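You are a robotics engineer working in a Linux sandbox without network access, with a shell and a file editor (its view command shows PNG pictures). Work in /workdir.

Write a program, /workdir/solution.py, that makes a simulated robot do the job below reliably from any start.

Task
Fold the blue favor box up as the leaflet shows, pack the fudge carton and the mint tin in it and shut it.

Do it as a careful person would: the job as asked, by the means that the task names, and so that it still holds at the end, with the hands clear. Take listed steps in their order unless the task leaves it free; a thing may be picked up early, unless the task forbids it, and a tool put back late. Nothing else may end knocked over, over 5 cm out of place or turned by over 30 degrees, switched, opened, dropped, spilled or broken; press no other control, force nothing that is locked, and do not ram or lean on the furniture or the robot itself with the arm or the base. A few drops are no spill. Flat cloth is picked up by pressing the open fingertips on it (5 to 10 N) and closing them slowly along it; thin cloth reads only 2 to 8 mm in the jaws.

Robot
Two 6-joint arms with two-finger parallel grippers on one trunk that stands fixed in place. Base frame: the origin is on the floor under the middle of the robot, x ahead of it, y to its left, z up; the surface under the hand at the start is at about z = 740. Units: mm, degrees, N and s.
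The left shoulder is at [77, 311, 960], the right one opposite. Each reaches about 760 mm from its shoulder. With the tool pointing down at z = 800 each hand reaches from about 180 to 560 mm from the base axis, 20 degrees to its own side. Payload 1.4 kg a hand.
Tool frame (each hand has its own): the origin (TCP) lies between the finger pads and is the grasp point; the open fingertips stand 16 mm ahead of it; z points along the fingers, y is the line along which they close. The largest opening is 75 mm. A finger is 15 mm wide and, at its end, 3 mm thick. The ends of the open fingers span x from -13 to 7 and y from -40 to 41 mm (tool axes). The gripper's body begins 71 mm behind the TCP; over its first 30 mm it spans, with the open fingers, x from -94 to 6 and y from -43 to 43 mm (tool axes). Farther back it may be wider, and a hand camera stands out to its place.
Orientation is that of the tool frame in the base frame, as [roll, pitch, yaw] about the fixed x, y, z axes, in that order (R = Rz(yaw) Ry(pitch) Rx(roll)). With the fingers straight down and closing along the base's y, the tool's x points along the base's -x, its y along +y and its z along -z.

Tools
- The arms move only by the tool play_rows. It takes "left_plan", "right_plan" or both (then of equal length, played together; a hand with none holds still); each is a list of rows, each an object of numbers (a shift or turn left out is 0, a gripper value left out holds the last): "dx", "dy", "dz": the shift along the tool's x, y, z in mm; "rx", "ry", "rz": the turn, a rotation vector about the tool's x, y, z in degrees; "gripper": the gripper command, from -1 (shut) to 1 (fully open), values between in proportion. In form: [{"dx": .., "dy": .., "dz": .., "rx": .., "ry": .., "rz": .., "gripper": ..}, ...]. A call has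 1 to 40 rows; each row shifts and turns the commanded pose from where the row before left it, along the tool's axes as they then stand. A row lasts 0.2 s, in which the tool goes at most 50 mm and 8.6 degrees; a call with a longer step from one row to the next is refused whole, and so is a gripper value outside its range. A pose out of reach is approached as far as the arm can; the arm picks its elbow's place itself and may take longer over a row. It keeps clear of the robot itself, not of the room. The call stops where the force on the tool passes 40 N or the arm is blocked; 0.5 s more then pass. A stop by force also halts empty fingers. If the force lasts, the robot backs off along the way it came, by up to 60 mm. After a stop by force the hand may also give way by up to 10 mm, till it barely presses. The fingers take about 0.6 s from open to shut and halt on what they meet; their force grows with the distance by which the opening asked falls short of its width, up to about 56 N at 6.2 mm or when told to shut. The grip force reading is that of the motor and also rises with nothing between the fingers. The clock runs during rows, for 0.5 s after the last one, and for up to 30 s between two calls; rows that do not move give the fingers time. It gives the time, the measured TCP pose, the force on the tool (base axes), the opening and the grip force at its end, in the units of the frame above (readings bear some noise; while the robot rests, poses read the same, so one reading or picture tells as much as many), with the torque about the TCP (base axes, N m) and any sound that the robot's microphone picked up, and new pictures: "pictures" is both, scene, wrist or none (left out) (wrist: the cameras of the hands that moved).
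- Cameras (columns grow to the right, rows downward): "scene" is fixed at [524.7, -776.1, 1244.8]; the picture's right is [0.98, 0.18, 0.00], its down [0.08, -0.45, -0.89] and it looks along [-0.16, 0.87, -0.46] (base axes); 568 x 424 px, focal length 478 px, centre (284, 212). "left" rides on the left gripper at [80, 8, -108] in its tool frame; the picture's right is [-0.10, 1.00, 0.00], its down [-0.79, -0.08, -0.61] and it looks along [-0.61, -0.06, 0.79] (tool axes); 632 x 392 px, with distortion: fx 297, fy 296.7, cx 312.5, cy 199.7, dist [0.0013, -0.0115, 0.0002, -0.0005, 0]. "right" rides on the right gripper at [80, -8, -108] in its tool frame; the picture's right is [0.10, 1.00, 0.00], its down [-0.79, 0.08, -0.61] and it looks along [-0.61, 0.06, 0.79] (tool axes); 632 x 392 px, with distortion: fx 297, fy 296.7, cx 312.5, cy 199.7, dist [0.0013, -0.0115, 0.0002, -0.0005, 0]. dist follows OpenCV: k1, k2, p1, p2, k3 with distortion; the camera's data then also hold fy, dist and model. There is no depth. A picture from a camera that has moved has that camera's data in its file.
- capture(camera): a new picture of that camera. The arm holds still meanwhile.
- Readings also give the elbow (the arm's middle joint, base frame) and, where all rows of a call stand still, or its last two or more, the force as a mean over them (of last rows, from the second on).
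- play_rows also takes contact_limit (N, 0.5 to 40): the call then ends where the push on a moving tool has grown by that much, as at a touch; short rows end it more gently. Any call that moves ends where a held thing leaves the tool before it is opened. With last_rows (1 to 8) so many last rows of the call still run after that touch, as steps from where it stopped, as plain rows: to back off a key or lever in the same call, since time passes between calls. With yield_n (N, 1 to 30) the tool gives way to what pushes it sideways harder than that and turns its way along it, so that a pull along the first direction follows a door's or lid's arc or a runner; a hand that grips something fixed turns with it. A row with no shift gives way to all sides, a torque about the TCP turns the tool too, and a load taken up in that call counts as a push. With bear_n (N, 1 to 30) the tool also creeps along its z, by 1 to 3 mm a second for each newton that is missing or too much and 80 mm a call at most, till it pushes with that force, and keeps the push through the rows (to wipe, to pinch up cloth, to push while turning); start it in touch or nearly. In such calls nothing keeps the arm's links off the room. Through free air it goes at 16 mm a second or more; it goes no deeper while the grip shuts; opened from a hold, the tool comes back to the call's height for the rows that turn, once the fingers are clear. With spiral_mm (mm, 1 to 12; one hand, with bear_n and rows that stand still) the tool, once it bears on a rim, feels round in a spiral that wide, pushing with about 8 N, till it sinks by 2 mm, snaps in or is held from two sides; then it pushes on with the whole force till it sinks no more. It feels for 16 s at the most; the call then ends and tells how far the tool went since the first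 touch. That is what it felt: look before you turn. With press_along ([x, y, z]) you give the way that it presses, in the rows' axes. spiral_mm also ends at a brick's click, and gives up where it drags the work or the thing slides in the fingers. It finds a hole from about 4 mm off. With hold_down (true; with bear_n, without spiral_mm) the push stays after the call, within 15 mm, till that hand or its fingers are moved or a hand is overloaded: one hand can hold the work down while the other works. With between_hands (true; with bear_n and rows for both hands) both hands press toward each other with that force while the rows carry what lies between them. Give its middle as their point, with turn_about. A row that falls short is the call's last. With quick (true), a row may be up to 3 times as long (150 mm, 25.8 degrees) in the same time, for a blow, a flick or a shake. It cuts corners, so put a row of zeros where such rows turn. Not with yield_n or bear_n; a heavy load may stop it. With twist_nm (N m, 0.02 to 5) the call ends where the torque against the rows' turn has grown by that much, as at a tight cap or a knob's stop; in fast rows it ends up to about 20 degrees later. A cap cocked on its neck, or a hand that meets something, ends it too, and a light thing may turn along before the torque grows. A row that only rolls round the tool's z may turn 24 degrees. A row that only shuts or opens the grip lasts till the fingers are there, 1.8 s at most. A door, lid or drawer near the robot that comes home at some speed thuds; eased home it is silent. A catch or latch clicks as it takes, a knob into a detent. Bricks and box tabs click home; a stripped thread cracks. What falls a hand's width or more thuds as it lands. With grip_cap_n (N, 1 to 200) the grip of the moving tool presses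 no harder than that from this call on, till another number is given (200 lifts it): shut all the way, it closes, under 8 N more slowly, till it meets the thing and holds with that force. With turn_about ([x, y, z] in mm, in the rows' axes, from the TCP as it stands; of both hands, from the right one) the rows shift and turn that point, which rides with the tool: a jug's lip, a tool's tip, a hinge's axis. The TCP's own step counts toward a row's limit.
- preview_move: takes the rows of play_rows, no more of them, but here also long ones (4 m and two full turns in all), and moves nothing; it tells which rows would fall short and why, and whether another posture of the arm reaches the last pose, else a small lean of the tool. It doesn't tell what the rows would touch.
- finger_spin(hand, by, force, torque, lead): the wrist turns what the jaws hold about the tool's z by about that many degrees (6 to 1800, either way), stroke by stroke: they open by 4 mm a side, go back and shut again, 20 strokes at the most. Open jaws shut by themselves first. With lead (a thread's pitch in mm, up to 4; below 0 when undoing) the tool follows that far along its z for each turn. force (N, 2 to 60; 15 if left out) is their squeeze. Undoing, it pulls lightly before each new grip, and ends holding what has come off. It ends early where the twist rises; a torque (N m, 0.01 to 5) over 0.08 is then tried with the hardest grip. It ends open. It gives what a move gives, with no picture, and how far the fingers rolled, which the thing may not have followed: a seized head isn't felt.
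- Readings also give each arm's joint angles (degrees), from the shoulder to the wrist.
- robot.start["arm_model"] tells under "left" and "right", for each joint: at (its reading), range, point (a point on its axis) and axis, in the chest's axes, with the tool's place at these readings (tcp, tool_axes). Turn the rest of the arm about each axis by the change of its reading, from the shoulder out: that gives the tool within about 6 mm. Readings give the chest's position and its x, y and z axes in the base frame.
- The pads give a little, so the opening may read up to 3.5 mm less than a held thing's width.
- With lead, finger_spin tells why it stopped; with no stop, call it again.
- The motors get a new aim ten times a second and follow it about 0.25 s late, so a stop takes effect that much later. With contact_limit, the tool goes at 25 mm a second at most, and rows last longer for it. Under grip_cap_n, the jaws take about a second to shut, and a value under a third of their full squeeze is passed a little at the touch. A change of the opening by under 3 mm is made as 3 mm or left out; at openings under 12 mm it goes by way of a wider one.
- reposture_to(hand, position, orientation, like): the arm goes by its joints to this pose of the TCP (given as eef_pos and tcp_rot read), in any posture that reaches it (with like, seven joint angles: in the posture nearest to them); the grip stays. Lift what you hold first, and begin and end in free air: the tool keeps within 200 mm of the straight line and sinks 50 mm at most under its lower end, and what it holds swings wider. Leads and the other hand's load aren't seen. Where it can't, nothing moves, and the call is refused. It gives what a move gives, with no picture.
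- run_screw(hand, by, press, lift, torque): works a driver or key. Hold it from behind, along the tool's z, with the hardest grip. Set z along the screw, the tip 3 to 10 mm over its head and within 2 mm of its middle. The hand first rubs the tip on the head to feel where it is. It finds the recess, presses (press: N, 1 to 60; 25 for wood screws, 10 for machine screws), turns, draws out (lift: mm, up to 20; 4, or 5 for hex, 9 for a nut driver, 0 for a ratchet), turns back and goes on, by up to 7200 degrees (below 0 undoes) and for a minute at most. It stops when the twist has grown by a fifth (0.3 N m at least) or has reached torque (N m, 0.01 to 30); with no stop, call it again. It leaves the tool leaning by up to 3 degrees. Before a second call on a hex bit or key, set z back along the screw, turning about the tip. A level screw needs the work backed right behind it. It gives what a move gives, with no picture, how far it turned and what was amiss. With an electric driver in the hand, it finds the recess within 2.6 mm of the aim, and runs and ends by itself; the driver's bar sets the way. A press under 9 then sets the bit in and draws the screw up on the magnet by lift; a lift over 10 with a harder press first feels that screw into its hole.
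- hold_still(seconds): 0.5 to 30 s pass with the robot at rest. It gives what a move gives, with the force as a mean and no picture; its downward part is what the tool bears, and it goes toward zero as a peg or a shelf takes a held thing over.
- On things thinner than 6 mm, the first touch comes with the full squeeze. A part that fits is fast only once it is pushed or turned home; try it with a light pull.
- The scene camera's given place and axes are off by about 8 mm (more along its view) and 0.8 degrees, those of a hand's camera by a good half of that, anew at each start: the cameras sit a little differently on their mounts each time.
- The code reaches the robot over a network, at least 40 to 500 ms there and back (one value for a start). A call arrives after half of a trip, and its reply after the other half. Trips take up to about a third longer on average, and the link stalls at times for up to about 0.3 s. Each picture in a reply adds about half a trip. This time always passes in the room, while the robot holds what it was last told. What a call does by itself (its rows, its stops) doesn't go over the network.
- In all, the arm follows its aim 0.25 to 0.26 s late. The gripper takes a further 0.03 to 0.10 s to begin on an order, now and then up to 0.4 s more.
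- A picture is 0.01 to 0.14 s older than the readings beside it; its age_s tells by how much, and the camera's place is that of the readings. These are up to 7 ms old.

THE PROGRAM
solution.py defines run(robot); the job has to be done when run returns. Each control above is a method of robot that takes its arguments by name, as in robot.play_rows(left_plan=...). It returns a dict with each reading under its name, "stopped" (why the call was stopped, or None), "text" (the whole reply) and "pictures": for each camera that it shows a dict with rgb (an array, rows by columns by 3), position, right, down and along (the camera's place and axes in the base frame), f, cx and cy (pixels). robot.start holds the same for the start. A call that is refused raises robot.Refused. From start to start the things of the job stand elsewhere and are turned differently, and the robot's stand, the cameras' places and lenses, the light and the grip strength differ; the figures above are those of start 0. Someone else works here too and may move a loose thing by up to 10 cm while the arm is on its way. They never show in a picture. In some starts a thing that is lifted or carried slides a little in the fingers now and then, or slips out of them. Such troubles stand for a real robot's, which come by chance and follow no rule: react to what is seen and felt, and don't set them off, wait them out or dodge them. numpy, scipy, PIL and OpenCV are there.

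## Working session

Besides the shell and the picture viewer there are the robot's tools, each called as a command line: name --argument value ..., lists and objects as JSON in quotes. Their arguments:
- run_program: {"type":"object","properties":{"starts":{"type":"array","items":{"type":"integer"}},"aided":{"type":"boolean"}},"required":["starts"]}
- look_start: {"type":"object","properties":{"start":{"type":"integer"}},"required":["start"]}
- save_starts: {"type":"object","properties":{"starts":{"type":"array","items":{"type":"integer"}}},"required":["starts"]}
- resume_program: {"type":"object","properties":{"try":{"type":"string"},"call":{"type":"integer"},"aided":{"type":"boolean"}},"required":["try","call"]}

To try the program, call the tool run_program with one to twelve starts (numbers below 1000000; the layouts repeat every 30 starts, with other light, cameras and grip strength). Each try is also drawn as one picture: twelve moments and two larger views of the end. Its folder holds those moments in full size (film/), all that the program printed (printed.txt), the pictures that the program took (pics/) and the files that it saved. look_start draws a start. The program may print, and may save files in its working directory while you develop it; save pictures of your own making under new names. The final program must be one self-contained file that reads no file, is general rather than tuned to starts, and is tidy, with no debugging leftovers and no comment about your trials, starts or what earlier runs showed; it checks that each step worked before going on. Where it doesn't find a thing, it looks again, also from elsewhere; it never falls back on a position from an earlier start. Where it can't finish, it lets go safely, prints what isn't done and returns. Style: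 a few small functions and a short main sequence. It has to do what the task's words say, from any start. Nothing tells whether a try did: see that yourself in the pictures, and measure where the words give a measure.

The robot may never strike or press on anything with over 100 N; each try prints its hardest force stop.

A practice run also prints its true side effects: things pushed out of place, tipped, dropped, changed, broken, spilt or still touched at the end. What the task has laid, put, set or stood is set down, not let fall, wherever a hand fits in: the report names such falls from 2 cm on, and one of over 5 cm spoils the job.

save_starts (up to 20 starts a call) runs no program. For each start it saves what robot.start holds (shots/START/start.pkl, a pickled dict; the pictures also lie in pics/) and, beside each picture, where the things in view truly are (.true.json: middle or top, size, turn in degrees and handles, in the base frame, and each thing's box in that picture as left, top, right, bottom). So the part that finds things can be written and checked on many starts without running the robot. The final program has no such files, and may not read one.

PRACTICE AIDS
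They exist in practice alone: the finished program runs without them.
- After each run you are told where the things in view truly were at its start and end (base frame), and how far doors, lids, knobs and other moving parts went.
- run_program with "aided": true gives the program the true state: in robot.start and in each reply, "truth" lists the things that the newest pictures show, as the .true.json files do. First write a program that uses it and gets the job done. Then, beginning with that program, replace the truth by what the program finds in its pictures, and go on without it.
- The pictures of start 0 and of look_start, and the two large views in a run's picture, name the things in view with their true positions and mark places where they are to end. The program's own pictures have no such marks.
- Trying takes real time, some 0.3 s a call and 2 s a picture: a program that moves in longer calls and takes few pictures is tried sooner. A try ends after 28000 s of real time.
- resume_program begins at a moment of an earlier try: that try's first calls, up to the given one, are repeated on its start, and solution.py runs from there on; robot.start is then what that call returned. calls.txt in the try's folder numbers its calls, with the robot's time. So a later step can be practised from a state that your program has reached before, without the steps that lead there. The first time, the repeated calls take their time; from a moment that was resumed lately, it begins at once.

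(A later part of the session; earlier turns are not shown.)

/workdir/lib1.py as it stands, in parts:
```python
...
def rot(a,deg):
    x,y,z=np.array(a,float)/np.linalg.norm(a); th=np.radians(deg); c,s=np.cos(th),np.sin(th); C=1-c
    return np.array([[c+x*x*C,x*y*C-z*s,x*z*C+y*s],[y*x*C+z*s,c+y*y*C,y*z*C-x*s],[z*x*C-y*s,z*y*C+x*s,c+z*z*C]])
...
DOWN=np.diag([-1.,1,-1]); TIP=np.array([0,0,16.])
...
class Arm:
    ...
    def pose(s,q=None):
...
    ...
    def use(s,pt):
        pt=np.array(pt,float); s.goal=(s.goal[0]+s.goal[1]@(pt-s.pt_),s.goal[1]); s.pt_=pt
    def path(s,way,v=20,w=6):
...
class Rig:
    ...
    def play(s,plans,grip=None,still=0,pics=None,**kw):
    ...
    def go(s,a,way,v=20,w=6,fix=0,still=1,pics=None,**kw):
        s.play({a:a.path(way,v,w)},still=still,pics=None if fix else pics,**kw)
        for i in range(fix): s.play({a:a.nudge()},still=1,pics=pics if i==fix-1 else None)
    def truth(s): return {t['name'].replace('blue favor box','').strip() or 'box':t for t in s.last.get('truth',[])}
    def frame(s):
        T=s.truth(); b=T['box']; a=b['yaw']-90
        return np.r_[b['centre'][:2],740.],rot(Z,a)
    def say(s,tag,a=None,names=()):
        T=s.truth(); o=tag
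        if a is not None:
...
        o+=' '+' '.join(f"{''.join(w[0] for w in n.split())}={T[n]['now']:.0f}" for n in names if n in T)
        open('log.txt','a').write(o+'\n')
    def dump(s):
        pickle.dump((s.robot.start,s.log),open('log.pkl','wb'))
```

run_program --starts '[0]' --aided true

```text
start 0: the program ran to its end; ended at 95 s after 43 calls; force stops 0; side effects: fv box is still touched; picture: runs/011_start0/film.png
truly, at the start (base frame, mm): blue favor box middle [403.0, -22.0, 741.0], turned 106.0 degrees; fudge carton middle [449.0, 230.0, 749.0], turned -125.0 degrees; blue favor box inside top [401.0, -22.0, 743.0], turned 106.0 degrees; mint tin middle [407.0, -253.0, 749.0], turned -165.0 degrees; blue favor box left lid wing middle [264.0, -165.0, 741.0], turned to 0.0 degrees (shut 90.0, open 0.0); blue favor box left back ear middle [349.0, -153.0, 741.0], turned to 0.0 degrees (shut 90.0, open 0.0); blue favor box lid middle [240.0, -67.0, 741.0], turned to -0.0 degrees (shut 90.0, open 0.0); blue favor box back wall middle [319.0, -45.0, 741.0], turned to -0.0 degrees (shut 90.0, open 0.0); blue favor box left side middle [433.0, -130.0, 741.0], turned to -0.0 degrees (shut 90.0, open 0.0); blue favor box lid flap middle [165.0, -88.0, 741.0], turned to -0.0 degrees (shut 90.0, open 0.0); blue favor box right lid wing middle [210.0, 29.0, 741.0], turned to 0.0 degrees (shut 90.0, open 0.0); blue favor box left front ear middle [517.0, -106.0, 741.0], turned to -0.0 degrees (shut 90.0, open 0.0); blue favor box right back ear middle [289.0, 63.0, 741.0], turned to 0.0 degrees (shut 90.0, open 0.0); blue favor box front wall middle [487.0, 1.0, 741.0], turned to -0.0 degrees (shut 90.0, open 0.0); blue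 favor box right side middle [373.0, 86.0, 741.0], turned to -0.0 degrees (shut 90.0, open 0.0); blue favor box wall top middle [515.0, 9.0, 741.0], turned to -0.0 degrees (shut 90.0, open 0.0)
truly, at the end (base frame, mm): blue favor box middle [404.0, -25.0, 741.0], turned 105.0 degrees; fudge carton middle [449.0, 230.0, 749.0], turned -125.0 degrees; blue favor box inside top [402.0, -25.0, 743.0], turned 105.0 degrees; mint tin middle [407.0, -253.0, 749.0], turned -165.0 degrees; blue favor box left side middle [434.0, -132.0, 747.0], turned to 11.4 degrees (shut 90.0, open 0.0); blue favor box right side middle [374.0, 84.0, 742.0], turned to 0.1 degrees (shut 90.0, open 0.0); blue favor box back wall middle [320.0, -48.0, 741.0], turned to 0.1 degrees (shut 90.0, open 0.0); blue favor box front wall middle [488.0, -1.0, 741.0], turned to 0.0 degrees (shut 90.0, open 0.0); blue favor box left back ear middle [350.0, -155.0, 747.0], turned to 0.1 degrees (shut 90.0, open 0.0); blue favor box left front ear middle [518.0, -109.0, 747.0], turned to 0.0 degrees (shut 90.0, open 0.0); blue favor box right back ear middle [291.0, 61.0, 742.0], turned to 0.1 degrees (shut 90.0, open 0.0); blue favor box right front ear middle [459.0, 107.0, 742.0], turned to 0.0 degrees (shut 90.0, open 0.0); blue favor box wall top middle [516.0, 6.0, 742.0], turned to -0.0 degrees (shut 90.0, open 0.0); blue favor box inner wall middle [543.0, 14.0, 742.0], turned to -0.0 degrees (shut 90.0, open 0.0); blue favor box lid middle [241.0, -69.0, 742.0], turned to -0.1 degrees (shut 90.0, open 0.0); blue favor box right lid wing middle [211.0, 27.0, 741.0], turned to 0.0 degrees (shut 90.0, open 0.0)
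truly, parts that move: blue favor box left lid wing turns from 90 (shut) to 0 (open) degrees: 0 at the start, 0 to 0 on the way, 0 at the end; blue favor box left back ear turns from 90 (shut) to 0 (open) degrees: 0 at the start, 0 to 0.1 on the way, 0.1 at the end; blue favor box lid turns from 90 (shut) to 0 (open) degrees: -0 at the start, -0.1 to -0 on the way, -0.1 at the end; blue favor box back wall turns from 90 (shut) to 0 (open) degrees: -0 at the start, -0 to 0.1 on the way, 0.1 at the end; blue favor box left side turns from 90 (shut) to 0 (open) degrees: -0 at the start, -0 to 33.7 on the way, 11.4 at the end; blue favor box lid flap turns from 90 (shut) to 0 (open) degrees: -0 at the start, -0 to -0 on the way, -0 at the end; blue favor box right lid wing turns from 90 (shut) to 0 (open) degrees: 0 at the start, 0 to 0 on the way, 0 at the end; blue favor box left front ear turns from 90 (shut) to 0 (open) degrees: -0 at the start, -0 to -0 on the way, 0 at the end
```

```bash
cd /workdir; D=$(ls -d runs/* | tail -1); cat $D/log.txt
```

```text
L down at[-9.7 27.8  3.3] e[-0.   6.1  2.8  4.4  8.  -1.4] F[ 0.4  3.1 21.3] box404,-24,741,105,0 
R in 12 6 at[  -2.6 -141.2   -1.7] e[ 2.2  2.   0.7 -3.  -5.8  1.8] F[ 4.3 -8.3  8. ] box404,-24,741,105,0 ls=0
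R up at[  -3.3 -137.2   11.4] e[ 2.2 -3.  -1.2  0.3 -5.8  2.1] F[-0.7 -6.5 -5.1] box404,-24,741,105,0 ls=10
R up at[  -0.1 -105.9   32.4] e[ 0.5 -2.1 -1.4  1.5  0.2  0.5] F[-1.1 -1.1 -3.1] box404,-24,741,105,0 ls=0
R in 12 6 at[  -2.2 -151.2   -1.8] e[ 2.9  2.   0.7 -3.1 -7.3  2.2] F[-0.2 -9.4  8.3] box404,-24,741,105,0 ls=0
R up at[  -3.4 -137.8   11. ] e[ 2.1 -2.7 -1.8  0.9 -6.2  2.1] F[-0.7 -6.  -5.3] box404,-24,741,105,0 ls=10
R up at[   1.5 -106.1   32.5] e[ 0.4 -2.2 -1.1  1.5 -0.1  0.7] F[ 0.2 -0.4 -3.6] box404,-24,741,105,0 ls=0
R in 12 9 at[  -4.2 -136.5   -1.6] e[ 2.6  2.2  0.2 -3.2 -8.6  2.2] F[-5.2 -8.5  7.5] box404,-24,741,105,0 ls=-0
R up at[  -3.9 -135.8   11.6] e[ 2.9 -3.1 -1.1 -0.4 -8.9  2.7] F[-0.6 -8.4 -5.7] box404,-24,741,105,0 ls=10
R up at[ -0.6 -95.9  32.7] e[ 0.2 -2.2 -1.4  1.4 -1.   0.6] F[ 0.6 -0.7 -3.6] box404,-24,741,105,0 ls=0
R in 20 9 at[  -0.7 -136.5    0.8] e[ 2.9 -0.6  0.7 -2.3 -9.8  2.5] F[  6.6 -10.7   1.5] box404,-24,741,105,0 ls=0
R up at[  -1.9 -134.9   14.8] e[  3.1  -2.3  -1.4   0.8 -10.6   3. ] F[ -0.4 -10.   -4.6] box404,-24,741,105,0 ls=14
R up at[ -1.1 -88.7  37.6] e[ 0.1 -2.2 -1.   1.5 -1.4  0.5] F[ 0.5  0.1 -4.8] box404,-24,741,105,0 ls=0
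R in 7 9 at[  -2.5 -136.6   -1.2] e[ 2.5  1.9 -1.5 -3.9 -8.9  2.1] F[-6.8 -7.8  4.5] box404,-24,741,105,0 ls=0
R up at[  -2.8 -135.2   11.9] e[ 2.7 -2.7 -1.8  0.  -8.9  2.6] F[-0.8 -8.9 -4.4] box404,-24,741,105,0 ls=12
R up at[  -2.1 -129.1   30.2] e[ 2.2 -2.6 -1.2 -0.5 -6.2  2.3] F[ 0.1 -6.7 -3.1] box404,-24,741,105,0 ls=34
R fold at[ -0.  -98.4  33.7] e[ 0.3 -2.1 -1.3  1.1 -1.2  0.2] F[-0.1 -0.7 -2.8] box404,-24,741,105,0 ls=12
   off at[   1.  -128.7    9.6] e[-0.2  1.7  0.6 -1.2  1.  -0.6] F[-0.5  1.5  2.3] box404,-24,741,105,0 ls=12
R fold at[  0.4 -87.6  36.2] e[ 0.3 -1.8 -1.7  1.5 -1.4  0.5] F[ 0.3 -0.4 -3.4] box404,-24,741,105,0 ls=12
   off at[  -2.  -127.2    9.3] e[-0.4  2.  -0.1 -1.   1.  -1.1] F[0.4 2.1 3.3] box404,-24,741,105,0 ls=12
R fold at[  0.1 -77.   35.1] e[ 0.4  1.  -1.6  1.4 -1.2  0.6] F[-6.2 -2.2 -1. ] box404,-24,741,105,0 ls=11
   off at[  -0.3 -123.3   17.2] e[-0.4  1.5  0.3 -0.8  1.  -0.6] F[0.4 0.8 1.4] box404,-24,741,105,0 ls=11
R fold at[ -1.4 -64.5  35.7] e[-0.   2.  -2.3  1.6 -1.1  0.4] F[-7.5 -2.6 -0.1] box404,-24,741,105,0 ls=11
   off at[  -1.8 -117.3   23.7] e[-0.4  1.2  0.2 -0.9  0.9 -0.8] F[0.4 0.9 1.8] box404,-24,741,105,0 ls=11
R fold at[  2.5 -57.3  31.9] e[ 0.3  1.9 -1.4 -1.5 -1.   0.4] F[-7.7 -2.5  1.1] box404,-24,741,105,0 ls=11
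   off at[  -0.8 -107.1   30.8] e[-0.6 -2.3  1.1 -1.6  0.8 -0.8] F[ 7.5  1.7 -1.3] box404,-24,741,105,0 ls=11
R fold at[  3.6 -50.9  23.6] e[ 0.3  1.7 -1.2 -1.3 -0.6  0.5] F[-5.8 -2.3  1.1] box404,-24,741,105,0 ls=11
   off at[ -2.3 -99.9  35.4] e[-0.2 -1.8  0.3 -1.3  0.8 -0.7] F[ 9.3  2.1 -2.1] box404,-24,741,105,0 ls=11
wait box404,-24,741,105,0 ls=11
wait box404,-24,741,105,0 ls=11
wait box404,-25,741,105,0 ls=11
```

```bash
cd /workdir
sed -i "s/={T\[n\]\['now'\]:.0f}/={T[n]['now']:.1f}/" lib1.py
cat > body.py <<'EOF'
def run(robot):
    g=Rig(robot); L,R=g.L,g.R
    R.off=np.array([-1.12,0.85,-1.36,2.36,-0.10,-4.58]); R.goal=R.pose()
    c,B=g.frame(); W=lambda u,v,z:c+B@[u,v,z]
    N=['left side']
    RL=B@rot(X,-35)@DOWN
    g.play({R:R.path([(W(0,-170,100),B@rot(X,20)@DOWN)],40,8)},grip=75)
    g.play({L:L.path([(W(0,35,60),RL)],40,8)},grip=0)
    g.go(L,[(W(0,35,4),RL),(W(0,35,4),RL,-15*Z)],v=10); g.say('L down',L)
    for th,f,pit,yaw in ((7,6,0,0),(7,9,0,0),(7,4,0,0),(7,6,8,10),(7,6,-8,-10),(7,6,8,-10),(7,6,-8,10),(15,6,8,10),(15,6,-8,-10),(4,6,0,0)):
        c,B=g.frame()
        RR=B@rot(Z,yaw)@rot(X,th)@rot(Y,pit)@DOWN
        R.use([0 if pit==0 else -7 if pit>0 else 7,-37.5,16])
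        arc=lambda a,r=51.3:W(0,-86.5-r*np.cos(np.radians(a)),r*np.sin(np.radians(a)))
        g.go(R,[(W(0,-152,30),RR)],v=40); g.go(R,[(W(0,-152,0),RR,-2*Z)],v=8)
        g.go(R,[(arc(0),RR,-2*Z+B@Y*2),(arc(0),RR,-2*Z+B@Y*f)],v=5); g.say(f'R in {th} {f} {pit} {yaw}',R,N)
        g.go(R,[(arc(a),RR,B@Y*f+Z*1.5) for a in (10,20)],v=8,still=0); o=[g.truth()['left side']['now']]
        for t in (.5,1,2,4):
            g.last=robot.hold_still(seconds=t); o.append(g.truth()['left side']['now'])
        g.say(str(o))
        g.go(R,[(arc(10,65),RR)],v=10)
    g.dump()
EOF
cat lib1.py body.py > solution.py
```

```text
(no output)
```

run_program --starts '[0]' --aided true

```text
start 0: the program ran to its end; ended at 184 s after 93 calls; force stops 0; side effects: fv box is still touched; picture: runs/012_start0/film.png
truly, at the start (base frame, mm): blue favor box middle [403.0, -22.0, 741.0], turned 106.0 degrees; fudge carton middle [449.0, 230.0, 749.0], turned -125.0 degrees; blue favor box inside top [401.0, -22.0, 743.0], turned 106.0 degrees; mint tin middle [407.0, -253.0, 749.0], turned -165.0 degrees; blue favor box left lid wing middle [264.0, -165.0, 741.0], turned to 0.0 degrees (shut 90.0, open 0.0); blue favor box left back ear middle [349.0, -153.0, 741.0], turned to 0.0 degrees (shut 90.0, open 0.0); blue favor box lid middle [240.0, -67.0, 741.0], turned to -0.0 degrees (shut 90.0, open 0.0); blue favor box back wall middle [319.0, -45.0, 741.0], turned to -0.0 degrees (shut 90.0, open 0.0); blue favor box left side middle [433.0, -130.0, 741.0], turned to -0.0 degrees (shut 90.0, open 0.0); blue favor box lid flap middle [165.0, -88.0, 741.0], turned to -0.0 degrees (shut 90.0, open 0.0); blue favor box right lid wing middle [210.0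, 29.0, 741.0], turned to 0.0 degrees (shut 90.0, open 0.0); blue favor box left front ear middle [517.0, -106.0, 741.0], turned to -0.0 degrees (shut 90.0, open 0.0); blue favor box right back ear middle [289.0, 63.0, 741.0], turned to 0.0 degrees (shut 90.0, open 0.0); blue favor box front wall middle [487.0, 1.0, 741.0], turned to -0.0 degrees (shut 90.0, open 0.0); blue favor box right side middle [373.0, 86.0, 741.0], turned to -0.0 degrees (shut 90.0, open 0.0); blue favor box wall top middle [515.0, 9.0, 741.0], turned to -0.0 degrees (shut 90.0, open 0.0)
truly, at the end (base frame, mm): blue favor box middle [404.0, -24.0, 741.0], turned 105.0 degrees; fudge carton middle [449.0, 230.0, 749.0], turned -125.0 degrees; blue favor box inside top [402.0, -24.0, 743.0], turned 105.0 degrees; mint tin middle [407.0, -253.0, 749.0], turned -165.0 degrees; blue favor box left side middle [434.0, -132.0, 741.0], turned to 0.0 degrees (shut 90.0, open 0.0); blue favor box right side middle [374.0, 85.0, 742.0], turned to 0.1 degrees (shut 90.0, open 0.0); blue favor box left back ear middle [350.0, -155.0, 742.0], turned to 0.0 degrees (shut 90.0, open 0.0); blue favor box left front ear middle [518.0, -108.0, 742.0], turned to -0.0 degrees (shut 90.0, open 0.0); blue favor box back wall middle [320.0, -47.0, 741.0], turned to 0.1 degrees (shut 90.0, open 0.0); blue favor box front wall middle [488.0, 0.0, 742.0], turned to 0.0 degrees (shut 90.0, open 0.0); blue favor box right back ear middle [290.0, 61.0, 742.0], turned to 0.1 degrees (shut 90.0, open 0.0); blue favor box right front ear middle [458.0, 108.0, 742.0], turned to 0.0 degrees (shut 90.0, open 0.0); blue favor box wall top middle [516.0, 7.0, 742.0], turned to -0.0 degrees (shut 90.0, open 0.0); blue favor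 box inner wall middle [543.0, 15.0, 742.0], turned to -0.0 degrees (shut 90.0, open 0.0); blue favor box left lid wing middle [265.0, -167.0, 742.0], turned to -0.0 degrees (shut 90.0, open 0.0); blue favor box lid middle [241.0, -69.0, 742.0], turned to -0.1 degrees (shut 90.0, open 0.0)
truly, parts that move: blue favor box left lid wing turns from 90 (shut) to 0 (open) degrees: 0 at the start, 0 to 0 on the way, -0 at the end; blue favor box left back ear turns from 90 (shut) to 0 (open) degrees: 0 at the start, 0 to 0 on the way, 0 at the end; blue favor box lid turns from 90 (shut) to 0 (open) degrees: -0 at the start, -0.1 to -0 on the way, -0.1 at the end; blue favor box back wall turns from 90 (shut) to 0 (open) degrees: -0 at the start, -0 to 0.1 on the way, 0.1 at the end; blue favor box left side turns from 90 (shut) to 0 (open) degrees: -0 at the start, -0 to 14.8 on the way, 0 at the end; blue favor box lid flap turns from 90 (shut) to 0 (open) degrees: -0 at the start, -0 to -0 on the way, -0 at the end; blue favor box right lid wing turns from 90 (shut) to 0 (open) degrees: 0 at the start, 0 to 0 on the way, 0 at the end; blue favor box left front ear turns from 90 (shut) to 0 (open) degrees: -0 at the start, -0 to -0 on the way, -0 at the end
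```

```bash
cd /workdir; D=$(ls -d runs/* | tail -1); cat $D/log.txt
```

```text
L down at[-9.2 37.   3.2] e[-0.1  6.   2.7  4.5  7.9 -1.6] F[ 0.9  1.1 21.1] box404,-24,741,105,0 
R in 7 6 0 0 at[  -1.7 -137.4   -1.4] e[ 1.8  2.  -1.5 -3.2 -5.8  1.7] F[-5.9 -7.7  3.9] box404,-24,741,105,0 ls=0.0
[10.2, 10.6, 11.0, 11.7, 12.8] box404,-24,741,105,0 
R in 7 9 0 0 at[   0.5 -136.7   -1.5] e[ 2.7  1.7 -1.  -3.9 -8.8  2.3] F[-6.9 -9.   4.2] box404,-24,741,105,0 ls=0.0
[12.3, 12.6, 13.1, 13.7, 14.8] box404,-24,741,105,0 
R in 7 4 0 0 at[  -1.5 -138.6   -1.9] e[ 1.2  1.8 -1.  -3.1 -4.1  1.1] F[-5.5 -5.2  5.7] box404,-24,741,105,0 ls=0.0
[0.0, 0.0, 0.0, 0.0, 0.0] box404,-24,741,105,0 
R in 7 6 8 10 at[  -2.7 -137.    -2. ] e[ 2.1  1.7 -1.1 -1.2 -7.4  1.4] F[-8.8 -8.6  2.5] box404,-24,741,105,0 ls=0.0
[11.0, 11.3, 11.8, 12.6, 13.9] box404,-24,741,105,0 
R in 7 6 -8 -10 at[  -4.4 -137.2   -1.4] e[ 1.8  1.8 -1.2 -3.7 -5.7  1.9] F[-6.  -5.6  5.5] box404,-24,741,105,0 ls=0.0
[10.6, 10.9, 11.3, 12.0, 13.0] box404,-24,741,105,0 
R in 7 6 8 -10 at[   1.8 -138.7   -2.2] e[ 2.3  1.8 -0.9 -3.1 -7.3  2.3] F[-4.7 -7.5  5. ] box404,-24,741,105,0 ls=0.0
[0.1, 0.1, 0.1, 0.1, 0.1] box404,-24,741,105,0 
R in 7 6 -8 10 at[  -2.  -138.6   -1.4] e[ 1.8  1.7 -1.  -3.6 -6.3  1.5] F[-6.6 -6.2  4.3] box404,-24,741,105,0 ls=0.1
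[0.1, 0.1, 0.1, 0.1, 0.1] box404,-24,741,105,0 
R in 15 6 8 10 at[   2.6 -137.4   -1.3] e[ 2.3  1.8 -0.7 -3.2 -7.1  1.1] F[-1.6 -6.8  4.4] box404,-24,741,105,0 ls=0.1
[10.7, 11.1, 11.5, 12.3, 13.6] box404,-24,741,105,0 
R in 15 6 -8 -10 at[  -5.6 -148.4   -1.6] e[ 2.8  2.1  0.8 -3.3 -6.4  2.7] F[-2.  -8.9  9. ] box404,-24,741,105,0 ls=0.5
[9.6, 9.9, 10.3, 10.9, 11.8] box404,-24,741,105,0 
R in 4 6 0 0 at[   0.5 -137.2   -1.9] e[ 1.7  1.4 -0.5 -1.  -6.1  1.7] F[-7.2 -6.5  2.6] box404,-24,741,105,0 ls=-0.0
[11.3, 11.6, 12.0, 12.7, 13.9] box404,-24,741,105,0 
```

```bash
cd /workdir && ls && cat lib1.py && cat body.py
```

```text
body.py
cal0.py
fit0.py
kin.py
lib0.py
lib1.py
mont.py
pics
runs
shots
solution.py
start0
t.py
t2.py
v
import numpy as np, cv2, pickle
from scipy.spatial.transform import Rotation as Rot
np.set_printoptions(precision=1, suppress=True, linewidth=200)
X,Y,Z=np.eye(3)
def rpy(a): return Rot.from_euler('xyz', a, degrees=True).as_matrix()
def rot(a,deg):
    x,y,z=np.array(a,float)/np.linalg.norm(a); th=np.radians(deg); c,s=np.cos(th),np.sin(th); C=1-c
    return np.array([[c+x*x*C,x*y*C-z*s,x*z*C+y*s],[y*x*C+z*s,c+y*y*C,y*z*C-x*s],[z*x*C-y*s,z*y*C+x*s,c+z*z*C]])
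def rotvec(R): return Rot.from_matrix(R).as_rotvec(degrees=True)
DOWN=np.diag([-1.,1,-1]); TIP=np.array([0,0,16.])
STIFF=np.radians([80,80,80,10,10,10]); BAND=np.array([.35,1.5,1.05,1.5,1.2,.8]); BIAS=np.array([0,0,.1,-.5,0,0])
class Arm:
    def __init__(s,robot,side):
        s.robot=robot; s.side=side; st=robot.start
        m=st['arm_model'][side] if 'arm_model' in st else MODEL[side]; k=[0,1,3,4,5,6]
        s.at=np.array(m['at'])[k]; s.rng=np.array(m['range'])[k]
        s.pt=np.array(m['point'])[k]+st['chest position']; s.ax=np.array(m['axis'])[k]
        s.ax/=np.linalg.norm(s.ax,axis=1)[:,None]
        s.tcp=np.array(m['tcp'])+st['chest position']; s.R0=Rot.from_matrix(np.array(m['tool_axes']).T).as_matrix()
        s.off=np.zeros(6); s.read(st); s.cmd=(np.array(st[side+'_eef_pos']),rpy(st[side+'_tcp_rot']))
        s.qd=s.q.copy(); s.qc=s.q.copy(); s.dir=np.zeros(6); s.anchor=s.q.copy(); s.trim=np.zeros(6); s.push=np.zeros(3); s.pt_=TIP; s.goal=s.pose()
    def read(s,r):
        s.q=np.delete(r[s.side+'_joint angles'],2); s.F=np.array(r[s.side+'_ft_force']); s.width=r[s.side+'_width']
    def fk(s,q,full=False):
        R=np.eye(3); t=np.zeros(3); P=[];A=[]
        for i in range(6):
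            P.append(R@s.pt[i]+t); A.append(R@s.ax[i]); Q=rot(s.ax[i],q[i]-s.at[i])
            t=t+R@(s.pt[i]-Q@s.pt[i]); R=R@Q
        return (R@s.tcp+t,R@s.R0,np.array(P),np.array(A)) if full else (R@s.tcp+t,R@s.R0)
    def pose(s,q=None):
        p,R=s.fk((s.q if q is None else q)+s.off); return p+R@s.pt_,R
    def ik(s,p,R,q0=None):
        q=np.array(s.qd if q0 is None else q0,float)+s.off; p=p-R@s.pt_
        for _ in range(40):
            pp,RR,P,A=s.fk(q,True); e=np.r_[(p-pp)/200,np.radians(rotvec(R@RR.T))]
            if np.linalg.norm(e)<2e-4: break
            J=np.vstack([np.cross(A,pp-P).T/200,A.T]); d=J.T@np.linalg.solve(J@J.T+1e-3*np.eye(6),e)
            q=np.clip(q+np.degrees(d)*min(1,0.5/max(1e-9,np.abs(d).max())),s.rng[:,0]+s.off+[5,5,12,4,4,3],s.rng[:,1]+s.off-4)
        return q-s.off,np.linalg.norm(e)*200
    def use(s,pt):
        pt=np.array(pt,float); s.goal=(s.goal[0]+s.goal[1]@(pt-s.pt_),s.goal[1]); s.pt_=pt
    def path(s,way,v=20,w=6):
        out=[]
        for p,R,*f in way:
            p0,R0=s.goal; p=np.array(p,float); rv=rotvec(R0.T@R); F0=s.push; F1=np.array(f[0] if f else [0,0,0.])
            n=int(max(1,np.ceil(np.linalg.norm(p-p0)/v),np.ceil(np.linalg.norm(rv)/w),np.ceil(np.linalg.norm(F1-F0)/3)))
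            for i in range(1,n+1):
                s.qd,e=s.ik(p0+(p-p0)*i/n,R0@Rot.from_rotvec(rv*i/n,degrees=True).as_matrix())
                if e>2 and i==n: print('IK',s.side,p,round(e),s.qd)
                d=s.qd-s.anchor; mv=np.abs(d)>.12
                s.dir[mv]=np.sign(d[mv]); s.anchor[mv]=s.qd[mv]
                s.push=F0+(F1-F0)*i/n; pp,RR,P,A=s.fk(s.qd,True)
                out+=s.rows(s.qd+BIAS+BAND*s.dir+s.trim+np.cross(A,pp+RR@s.pt_-P)@s.push/1000/STIFF)
            s.goal=(p,R)
        return out
    def rows(s,qc):
        s.qc=qc=np.clip(qc,s.rng[:,0]+1,s.rng[:,1]-1); p,R=s.fk(qc); p0,R0=s.cmd; rv=rotvec(R0.T@R)
        n=int(max(1,np.ceil(np.linalg.norm(p-p0)/49),np.ceil(np.linalg.norm(rv)/8.5))); out=[]
        for i in range(n):
            l=(R0@Rot.from_rotvec(rv*i/n,degrees=True).as_matrix()).T@(p-p0)/n
            out.append(dict(zip(('dx','dy','dz','rx','ry','rz'),map(float,np.r_[l,rv/n]))))
        s.cmd=(p,R); return out
    def nudge(s,tol=.15):
        e=s.qd-s.q; qc=s.qc.copy()
        for j in range(6):
            if abs(e[j])>tol*(1,1,1,2,2,4)[j]:
                if np.sign(e[j])==s.dir[j]: qc[j]+=e[j]
                else: s.dir[j]=np.sign(e[j]); qc[j]=s.qd[j]+BIAS[j]+BAND[j]*s.dir[j]*.9
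        s.anchor=s.qd.copy(); return s.rows(qc)
class Rig:
    def __init__(s,robot):
        s.robot=robot; s.L=Arm(robot,'left'); s.R=Arm(robot,'right'); s.last=robot.start; s.log=[]
    def play(s,plans,grip=None,still=0,pics=None,**kw):
        n=max(map(len,plans.values()))+still
        P={a.side+'_plan':rows+[{'dx':0.} for _ in range(n-len(rows))] for a,rows in plans.items()}
        if grip is not None:
            for r in P.values(): r[0]['gripper']=float(grip/37.5-1)
        for i in range(0,n,40):
            s.last=s.robot.play_rows(**{k:r[i:i+40] for k,r in P.items()},**({'pictures':pics} if pics and i+40>=n else {}),**kw)
            if s.last['stopped']:
                s.dump(); raise SystemExit('STOPPED '+s.last['stopped'])
        s.L.read(s.last); s.R.read(s.last)
        s.log.append(dict(r=s.last,qc=(s.L.qc,s.R.qc),qd=(s.L.qd,s.R.qd)))
        return s.last
    def go(s,a,way,v=20,w=6,fix=0,still=1,pics=None,**kw):
        s.play({a:a.path(way,v,w)},still=still,pics=None if fix else pics,**kw)
        for i in range(fix): s.play({a:a.nudge()},still=1,pics=pics if i==fix-1 else None)
    def truth(s): return {t['name'].replace('blue favor box','').strip() or 'box':t for t in s.last.get('truth',[])}
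    def frame(s):
        T=s.truth(); b=T['box']; a=b['yaw']-90
        return np.r_[b['centre'][:2],740.],rot(Z,a)
    def say(s,tag,a=None,names=()):
        T=s.truth(); o=tag
        if a is not None:
            c,B=s.frame(); o+=f" at{B.T@(a.pose()[0]-c)} e{a.qc-a.q} F{a.F@B}"
        if 'box' in T: o+=" box%d,%d,%d,%d,%d"%(*T['box']['centre'],T['box']['yaw'],T['box']['tilt'])
        o+=' '+' '.join(f"{''.join(w[0] for w in n.split())}={T[n]['now']:.1f}" for n in names if n in T)
        open('log.txt','a').write(o+'\n')
    def dump(s):
        pickle.dump((s.robot.start,s.log),open('log.pkl','wb'))
def run(robot):
    g=Rig(robot); L,R=g.L,g.R
    R.off=np.array([-1.12,0.85,-1.36,2.36,-0.10,-4.58]); R.goal=R.pose()
    c,B=g.frame(); W=lambda u,v,z:c+B@[u,v,z]
    N=['left side']
    RL=B@rot(X,-35)@DOWN
    g.play({R:R.path([(W(0,-170,100),B@rot(X,20)@DOWN)],40,8)},grip=75)
    g.play({L:L.path([(W(0,35,60),RL)],40,8)},grip=0)
    g.go(L,[(W(0,35,4),RL),(W(0,35,4),RL,-15*Z)],v=10); g.say('L down',L)
    for th,f,pit,yaw in ((7,6,0,0),(7,9,0,0),(7,4,0,0),(7,6,8,10),(7,6,-8,-10),(7,6,8,-10),(7,6,-8,10),(15,6,8,10),(15,6,-8,-10),(4,6,0,0)):
        c,B=g.frame()
        RR=B@rot(Z,yaw)@rot(X,th)@rot(Y,pit)@DOWN
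        R.use([0 if pit==0 else -7 if pit>0 else 7,-37.5,16])
        arc=lambda a,r=51.3:W(0,-86.5-r*np.cos(np.radians(a)),r*np.sin(np.radians(a)))
        g.go(R,[(W(0,-152,30),RR)],v=40); g.go(R,[(W(0,-152,0),RR,-2*Z)],v=8)
        g.go(R,[(arc(0),RR,-2*Z+B@Y*2),(arc(0),RR,-2*Z+B@Y*f)],v=5); g.say(f'R in {th} {f} {pit} {yaw}',R,N)
        g.go(R,[(arc(a),RR,B@Y*f+Z*1.5) for a in (10,20)],v=8,still=0); o=[g.truth()['left side']['now']]
        for t in (.5,1,2,4):
            g.last=robot.hold_still(seconds=t); o.append(g.truth()['left side']['now'])
        g.say(str(o))
        g.go(R,[(arc(10,65),RR)],v=10)
    g.dump()
```

View /workdir/start0/pics/000_scene.png

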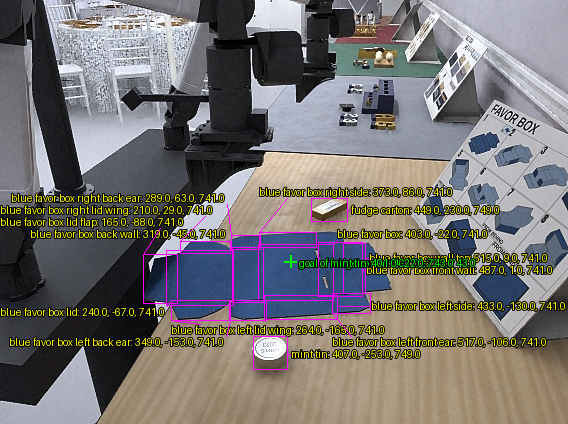

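```bash
cd /workdir && cat fit0.py && cat cal0.py && ls runs runs/006_start0 | head -40
```

```text
import numpy as np, cv2
from scipy.spatial.transform import Rotation as Rot
from scipy.ndimage import map_coordinates
HALF=[(168,0),(168,30),(171,33),(171,64),(168,67),(168,82),(119.6,82),(118,88.5),(118,126),(100,136),(58,136),(58,137.8),(-58,137.8),(-58,136),(-98,136),(-116,126),(-116,88.5),(-115,84),(-125,100),(-145,116),(-168,127),(-203,127),(-218,84),(-225.6,79),(-270,66),(-270,0)]
def outline(half=HALF,step=4):
    P=np.array(half+[(u,-v) for u,v in half[::-1][1:-1]],float); S=[];N=[];I=[]
    for i,(a,b) in enumerate(zip(P,np.roll(P,-1,0))):
        L=np.linalg.norm(b-a)
        if L<6: continue
        t=np.linspace(2.5,L-2.5,max(1,int(L/step)))/L
        S+=list(a+t[:,None]*(b-a)); N+=[np.array([b[1]-a[1],a[0]-b[0]])/L]*len(t); I+=[i]*len(t)
    return np.array(S),np.array(N),np.array(I)
def camT(c):
    return Rot.from_matrix(np.array([c['right'],c['down'],c['along']]).T).as_matrix(),np.array(c['position'],float)
def proj(c,R,t,P):
    d=(P-t)@R; z=np.maximum(d[...,2],1e-3); x=d[...,0]/z; y=d[...,1]/z
    if 'dist' in c:
        k1,k2,p1,p2,k3=c['dist']; r2=np.minimum(x*x+y*y,2.5); s=1+k1*r2+k2*r2*r2+k3*r2**3
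        x,y=x*s+2*p1*x*y+p2*(r2+2*x*x),y*s+p1*(r2+2*y*y)+2*p2*x*y
    return np.stack([c['f']*x+c['cx'],c.get('fy',c['f'])*y+c['cy']],-1)
def blue(rgb):
    f=rgb.astype(np.float32); return (f[...,2]-f[...,0])/(f[...,2]+f[...,0]+30)
def fit(c,box,half=HALF,ranges=(30,20,12,8,5,3,3),prior=(30,0.1)):
    R,t=camT(c); R0,t0=R.copy(),t.copy()
    f=cv2.GaussianBlur(c['rgb'].astype(np.float32),(0,0),0.6); B=blue(f); D=f[...,2]-f[...,0]
    S,N,I=outline(half); a=box[2]; M=np.array([[np.cos(a),-np.sin(a)],[np.sin(a),np.cos(a)]])
    S=S@M.T+box[:2]; N=N@M.T
    for rg in ranges:
        z=np.where(((t[:2]-S)*N).sum(1)>0,740.,743.); P=np.c_[S,z]
        p=proj(c,R,t,P); tg=proj(c,R,t,P+np.c_[-N[:,1],N[:,0],0*z])-p; n=np.c_[tg[:,1],-tg[:,0]]; n/=np.linalg.norm(n,axis=1)[:,None]+1e-9
        n*=np.sign(((proj(c,R,t,P+np.c_[N,0*z])-p)*n).sum(1))[:,None]
        s=np.arange(-rg-3,rg+3.1,.5); q=p[:,None]+s[None,:,None]*n[:,None]
        b=map_coordinates(B,[q[...,1],q[...,0]],order=1,cval=np.nan); d=map_coordinates(D,[q[...,1],q[...,0]],order=1,cval=np.nan)
        good=(b[:,:-12]>0.2)&(b[:,12:]<-0.05)
        g=np.where(good,np.nan_to_num(d[:,4:-8]-d[:,8:-4]),0); k=g.argmax(1); ok=g.max(1)>10
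        i=np.arange(len(k)); km=np.clip(k,1,g.shape[1]-2); den=g[i,km-1]-2*g[i,km]+g[i,km+1]
        off=s[6:-6][k]+np.clip(0.5*0.5*(g[i,km-1]-g[i,km+1])/np.where(den<0,den,-1e9),-.3,.3)
        tgt=p+off[:,None]*n
        for _ in range(4):
            def res(x): return ((proj(c,Rot.from_rotvec(x[3:]).as_matrix()@R,t+x[:3],P[ok])-tgt[ok])*n[ok]).sum(1)
            r=res(np.zeros(6)); J=np.stack([(res(np.eye(6)[j]*1e-4)-r)/1e-4 for j in range(6)],1)
            w=1/(1+(r/(rg/4))**2); W=np.diag(1/np.repeat(prior,3)**2)*max(1,rg/3)**2*4
            x0=np.r_[t-t0,Rot.from_matrix(R@R0.T).as_rotvec()]
            x=-np.linalg.solve(J.T@(J*w[:,None])+W,J.T@(w*r)+W@x0)
            R=Rot.from_rotvec(x[3:]).as_matrix()@R; t=t+x[:3]
    return R,t,ok.sum(),np.median(np.abs(r)) if len(r) else 9,(I[ok],r,P[ok],N[ok])
import pickle,json,sys
from kin import *
from lib0 import *
from fit0 import *
from scipy.optimize import least_squares
np.set_printoptions(precision=2,suppress=True,linewidth=200)
st,log=pickle.load(open('runs/006_start0/log.pkl','rb'))
K=Kin(st,'right')
box=np.array([403,-22,np.radians(15.5)])
D=[]
for e in log:
    r=e['r']
    if r.get('pictures'):
        c=r['pictures']['right']; R,t,n,m,_=fit(c,box); R0,t0=camT(c)
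        p=np.array(r['right_eef_pos']); Rt=rpy(r['right_tcp_rot']); q=np.delete(r['right_joint angles'],2)
        qc=K.ik(*e['cmd']['right'],q)[0]
        pp,RR,P,A=K.fk(q,True)
        # gravity torque: masses
        ms=[(1.4,(P[1]+P[2])/2,2),(1.0,(P[2]+P[3])/2,3),(0.45,P[4],4),(0.4,P[5],5),(0.7,P[5]+RR[:,2]*50,6)]
        g=np.array([sum(np.cross((x-P[j])/1000,[0,0,-9.81*m_])@A[j] for m_,x,k in ms if k>j) for j in range(6)])
        dR=R@R0.T
        D.append(dict(q=q,e=qc-q,g=g,p=p,Rt=Rt,P=P,A=A,dp=dR@(p-t0)+t-p,dr=Rot.from_matrix(dR).as_rotvec(degrees=True),t0=t0))
def cols(d):
    C={}
    def tw(a,pt): return np.r_[np.cross(a,d['p']-pt)*np.pi/180,a]
    for j in range(6):
        J=tw(d['A'][j],d['P'][j]); C[f'off{j+1}']=J; C[f'grav{j+1}']=J*d['g'][j]; C[f'bl{j+1}']=J*np.tanh(d['e'][j]*2); C[f'gain{j+1}']=J*(d['q'][j]-[40,35,90,40,90,0][j])/50
        C[f'gs{j+1}']=J*np.tanh(d['g'][j]*10)
    for k in range(3):
        C[f'camr{k}']=tw(d['Rt'][:,k],d['t0']); C[f'camt{k}']=np.r_[d['Rt'][:,k],0,0,0]
        C[f'baser{k}']=tw(np.eye(3)[k],d['P'][0]); C[f'baset{k}']=np.r_[np.eye(3)[k],0,0,0]
    return C
Cs=[cols(d) for d in D]; W=np.array([1,1,1,3,3,3.])
y=np.concatenate([np.r_[d['dp'],d['dr']]*W for d in D])
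def run(pre):
    names=[n for n in Cs[0] if any(n.startswith(p) for p in pre)]
    A=np.vstack([np.stack([C[n]*W for n in names],1) for C in Cs])
    sig=np.array([5 if n[:4]in('camt',) or n[:5]=='baset' else 2 for n in names])
    x=np.linalg.solve(A.T@A+np.diag(1/sig**2),A.T@y); r=(y-A@x).reshape(-1,6)/W
    print(pre,'rms',r.std(0)); print('    ',' '.join(f'{n}={v:.2f}' for n,v in zip(names,x) if abs(v)>.005)); return r
run(['off']);run(['off','cam']);run(['off','cam','base']);run(['off','cam','grav']);run(['off','cam','bl']);run(['off','cam','gain']);run(['off','cam','grav','bl']);print(run(['off','cam','grav','bl','gain','base','gs']))
runs:
003_start0
004_start0
005_start0
006_start0
007_start0
008_start0
009_start0
010_start0
011_start0
012_start0

runs/006_start0:
calls.txt
film
film.png
log.pkl
pics
printed.txt
solution.py
```

```bash
cd /workdir && ls runs/006_start0/pics | head -5 && python3 -c "
import cv2
a=cv2.imread('start0/pics/000_right.png'); b=cv2.imread(sorted(__import__('glob').glob('runs/006_start0/pics/*right.png'))[3])
import numpy as np
cv2.imwrite('v/a.png',cv2.resize(b,None,fx=2,fy=2,interpolation=cv2.INTER_CUBIC))
"; python3 -c "
import pickle
s=pickle.load(open('/workdir/shots/0/start.pkl','rb'))
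print(s.keys()); print({k:v for k,v in s['pictures']['right'].items() if k!='rgb'}); print(s['arm_model']['right'])"
```

```text
000_left.json
000_left.png
000_right.json
000_right.png
000_scene.json
dict_keys(['stopped', 'text', 'time', 'left_eef_pos', 'left_tcp_rot', 'left_ft_force', 'left_wrist_torque', 'left_width', 'left_gripper_force', 'left_joint angles', 'left_elbow', 'right_eef_pos', 'right_tcp_rot', 'right_ft_force', 'right_wrist_torque', 'right_width', 'right_gripper_force', 'right_joint angles', 'right_elbow', 'chest position', 'chest axes', 'pictures', 'arm_model'])
{'position': array([ 213.7, -169.5, 1082.1]), 'right': array([-0.1095,  0.9939, -0.0115]), 'down': array([0.7714, 0.0924, 0.6297]), 'along': array([ 0.627 ,  0.0601, -0.7767]), 'f': 297.0, 'cx': 312.5, 'cy': 199.7, 'fy': 296.7, 'dist': array([ 0.0013, -0.0115,  0.0002, -0.0005,  0.    ]), 'model': 'radial', 'age_s': 0.027}
{'at': [26.94, 7.92, 0.0, 96.75, 74.38, 91.07, 26.27], 'range': [[-148.0, 173.0], [-88.0, 118.0], [0.0, 0.0], [2.0, 175.0], [-88.0, 88.0], [2.0, 178.0], [-118.0, 118.0]], 'point': [[60.0, -300.0, -40.9], [77.8, -290.9, 0.0], [77.8, -290.9, 0.0], [110.3, -274.4, 261.5], [335.1, -160.2, 257.5], [371.4, -141.8, 184.1], [337.0, -160.0, 148.2]], 'axis': [[0.0, 0.0, 1.0], [-0.453, 0.8915, 0.0], [0.0, 0.0, 0.0], [-0.453, 0.8915, 0.0], [-0.453, 0.8915, 0.0], [-0.8914, -0.453, -0.0166], [0.0232, -0.0091, -0.9997]], 'slides': [False, False, False, False, False, False, False], 'tcp': [296.1, -161.7, 16.2], 'tool_axes': [[-0.9997, -0.0116, -0.0231], [-0.0113, 0.9999, -0.0094], [0.0232, -0.0091, -0.9997]]}
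```

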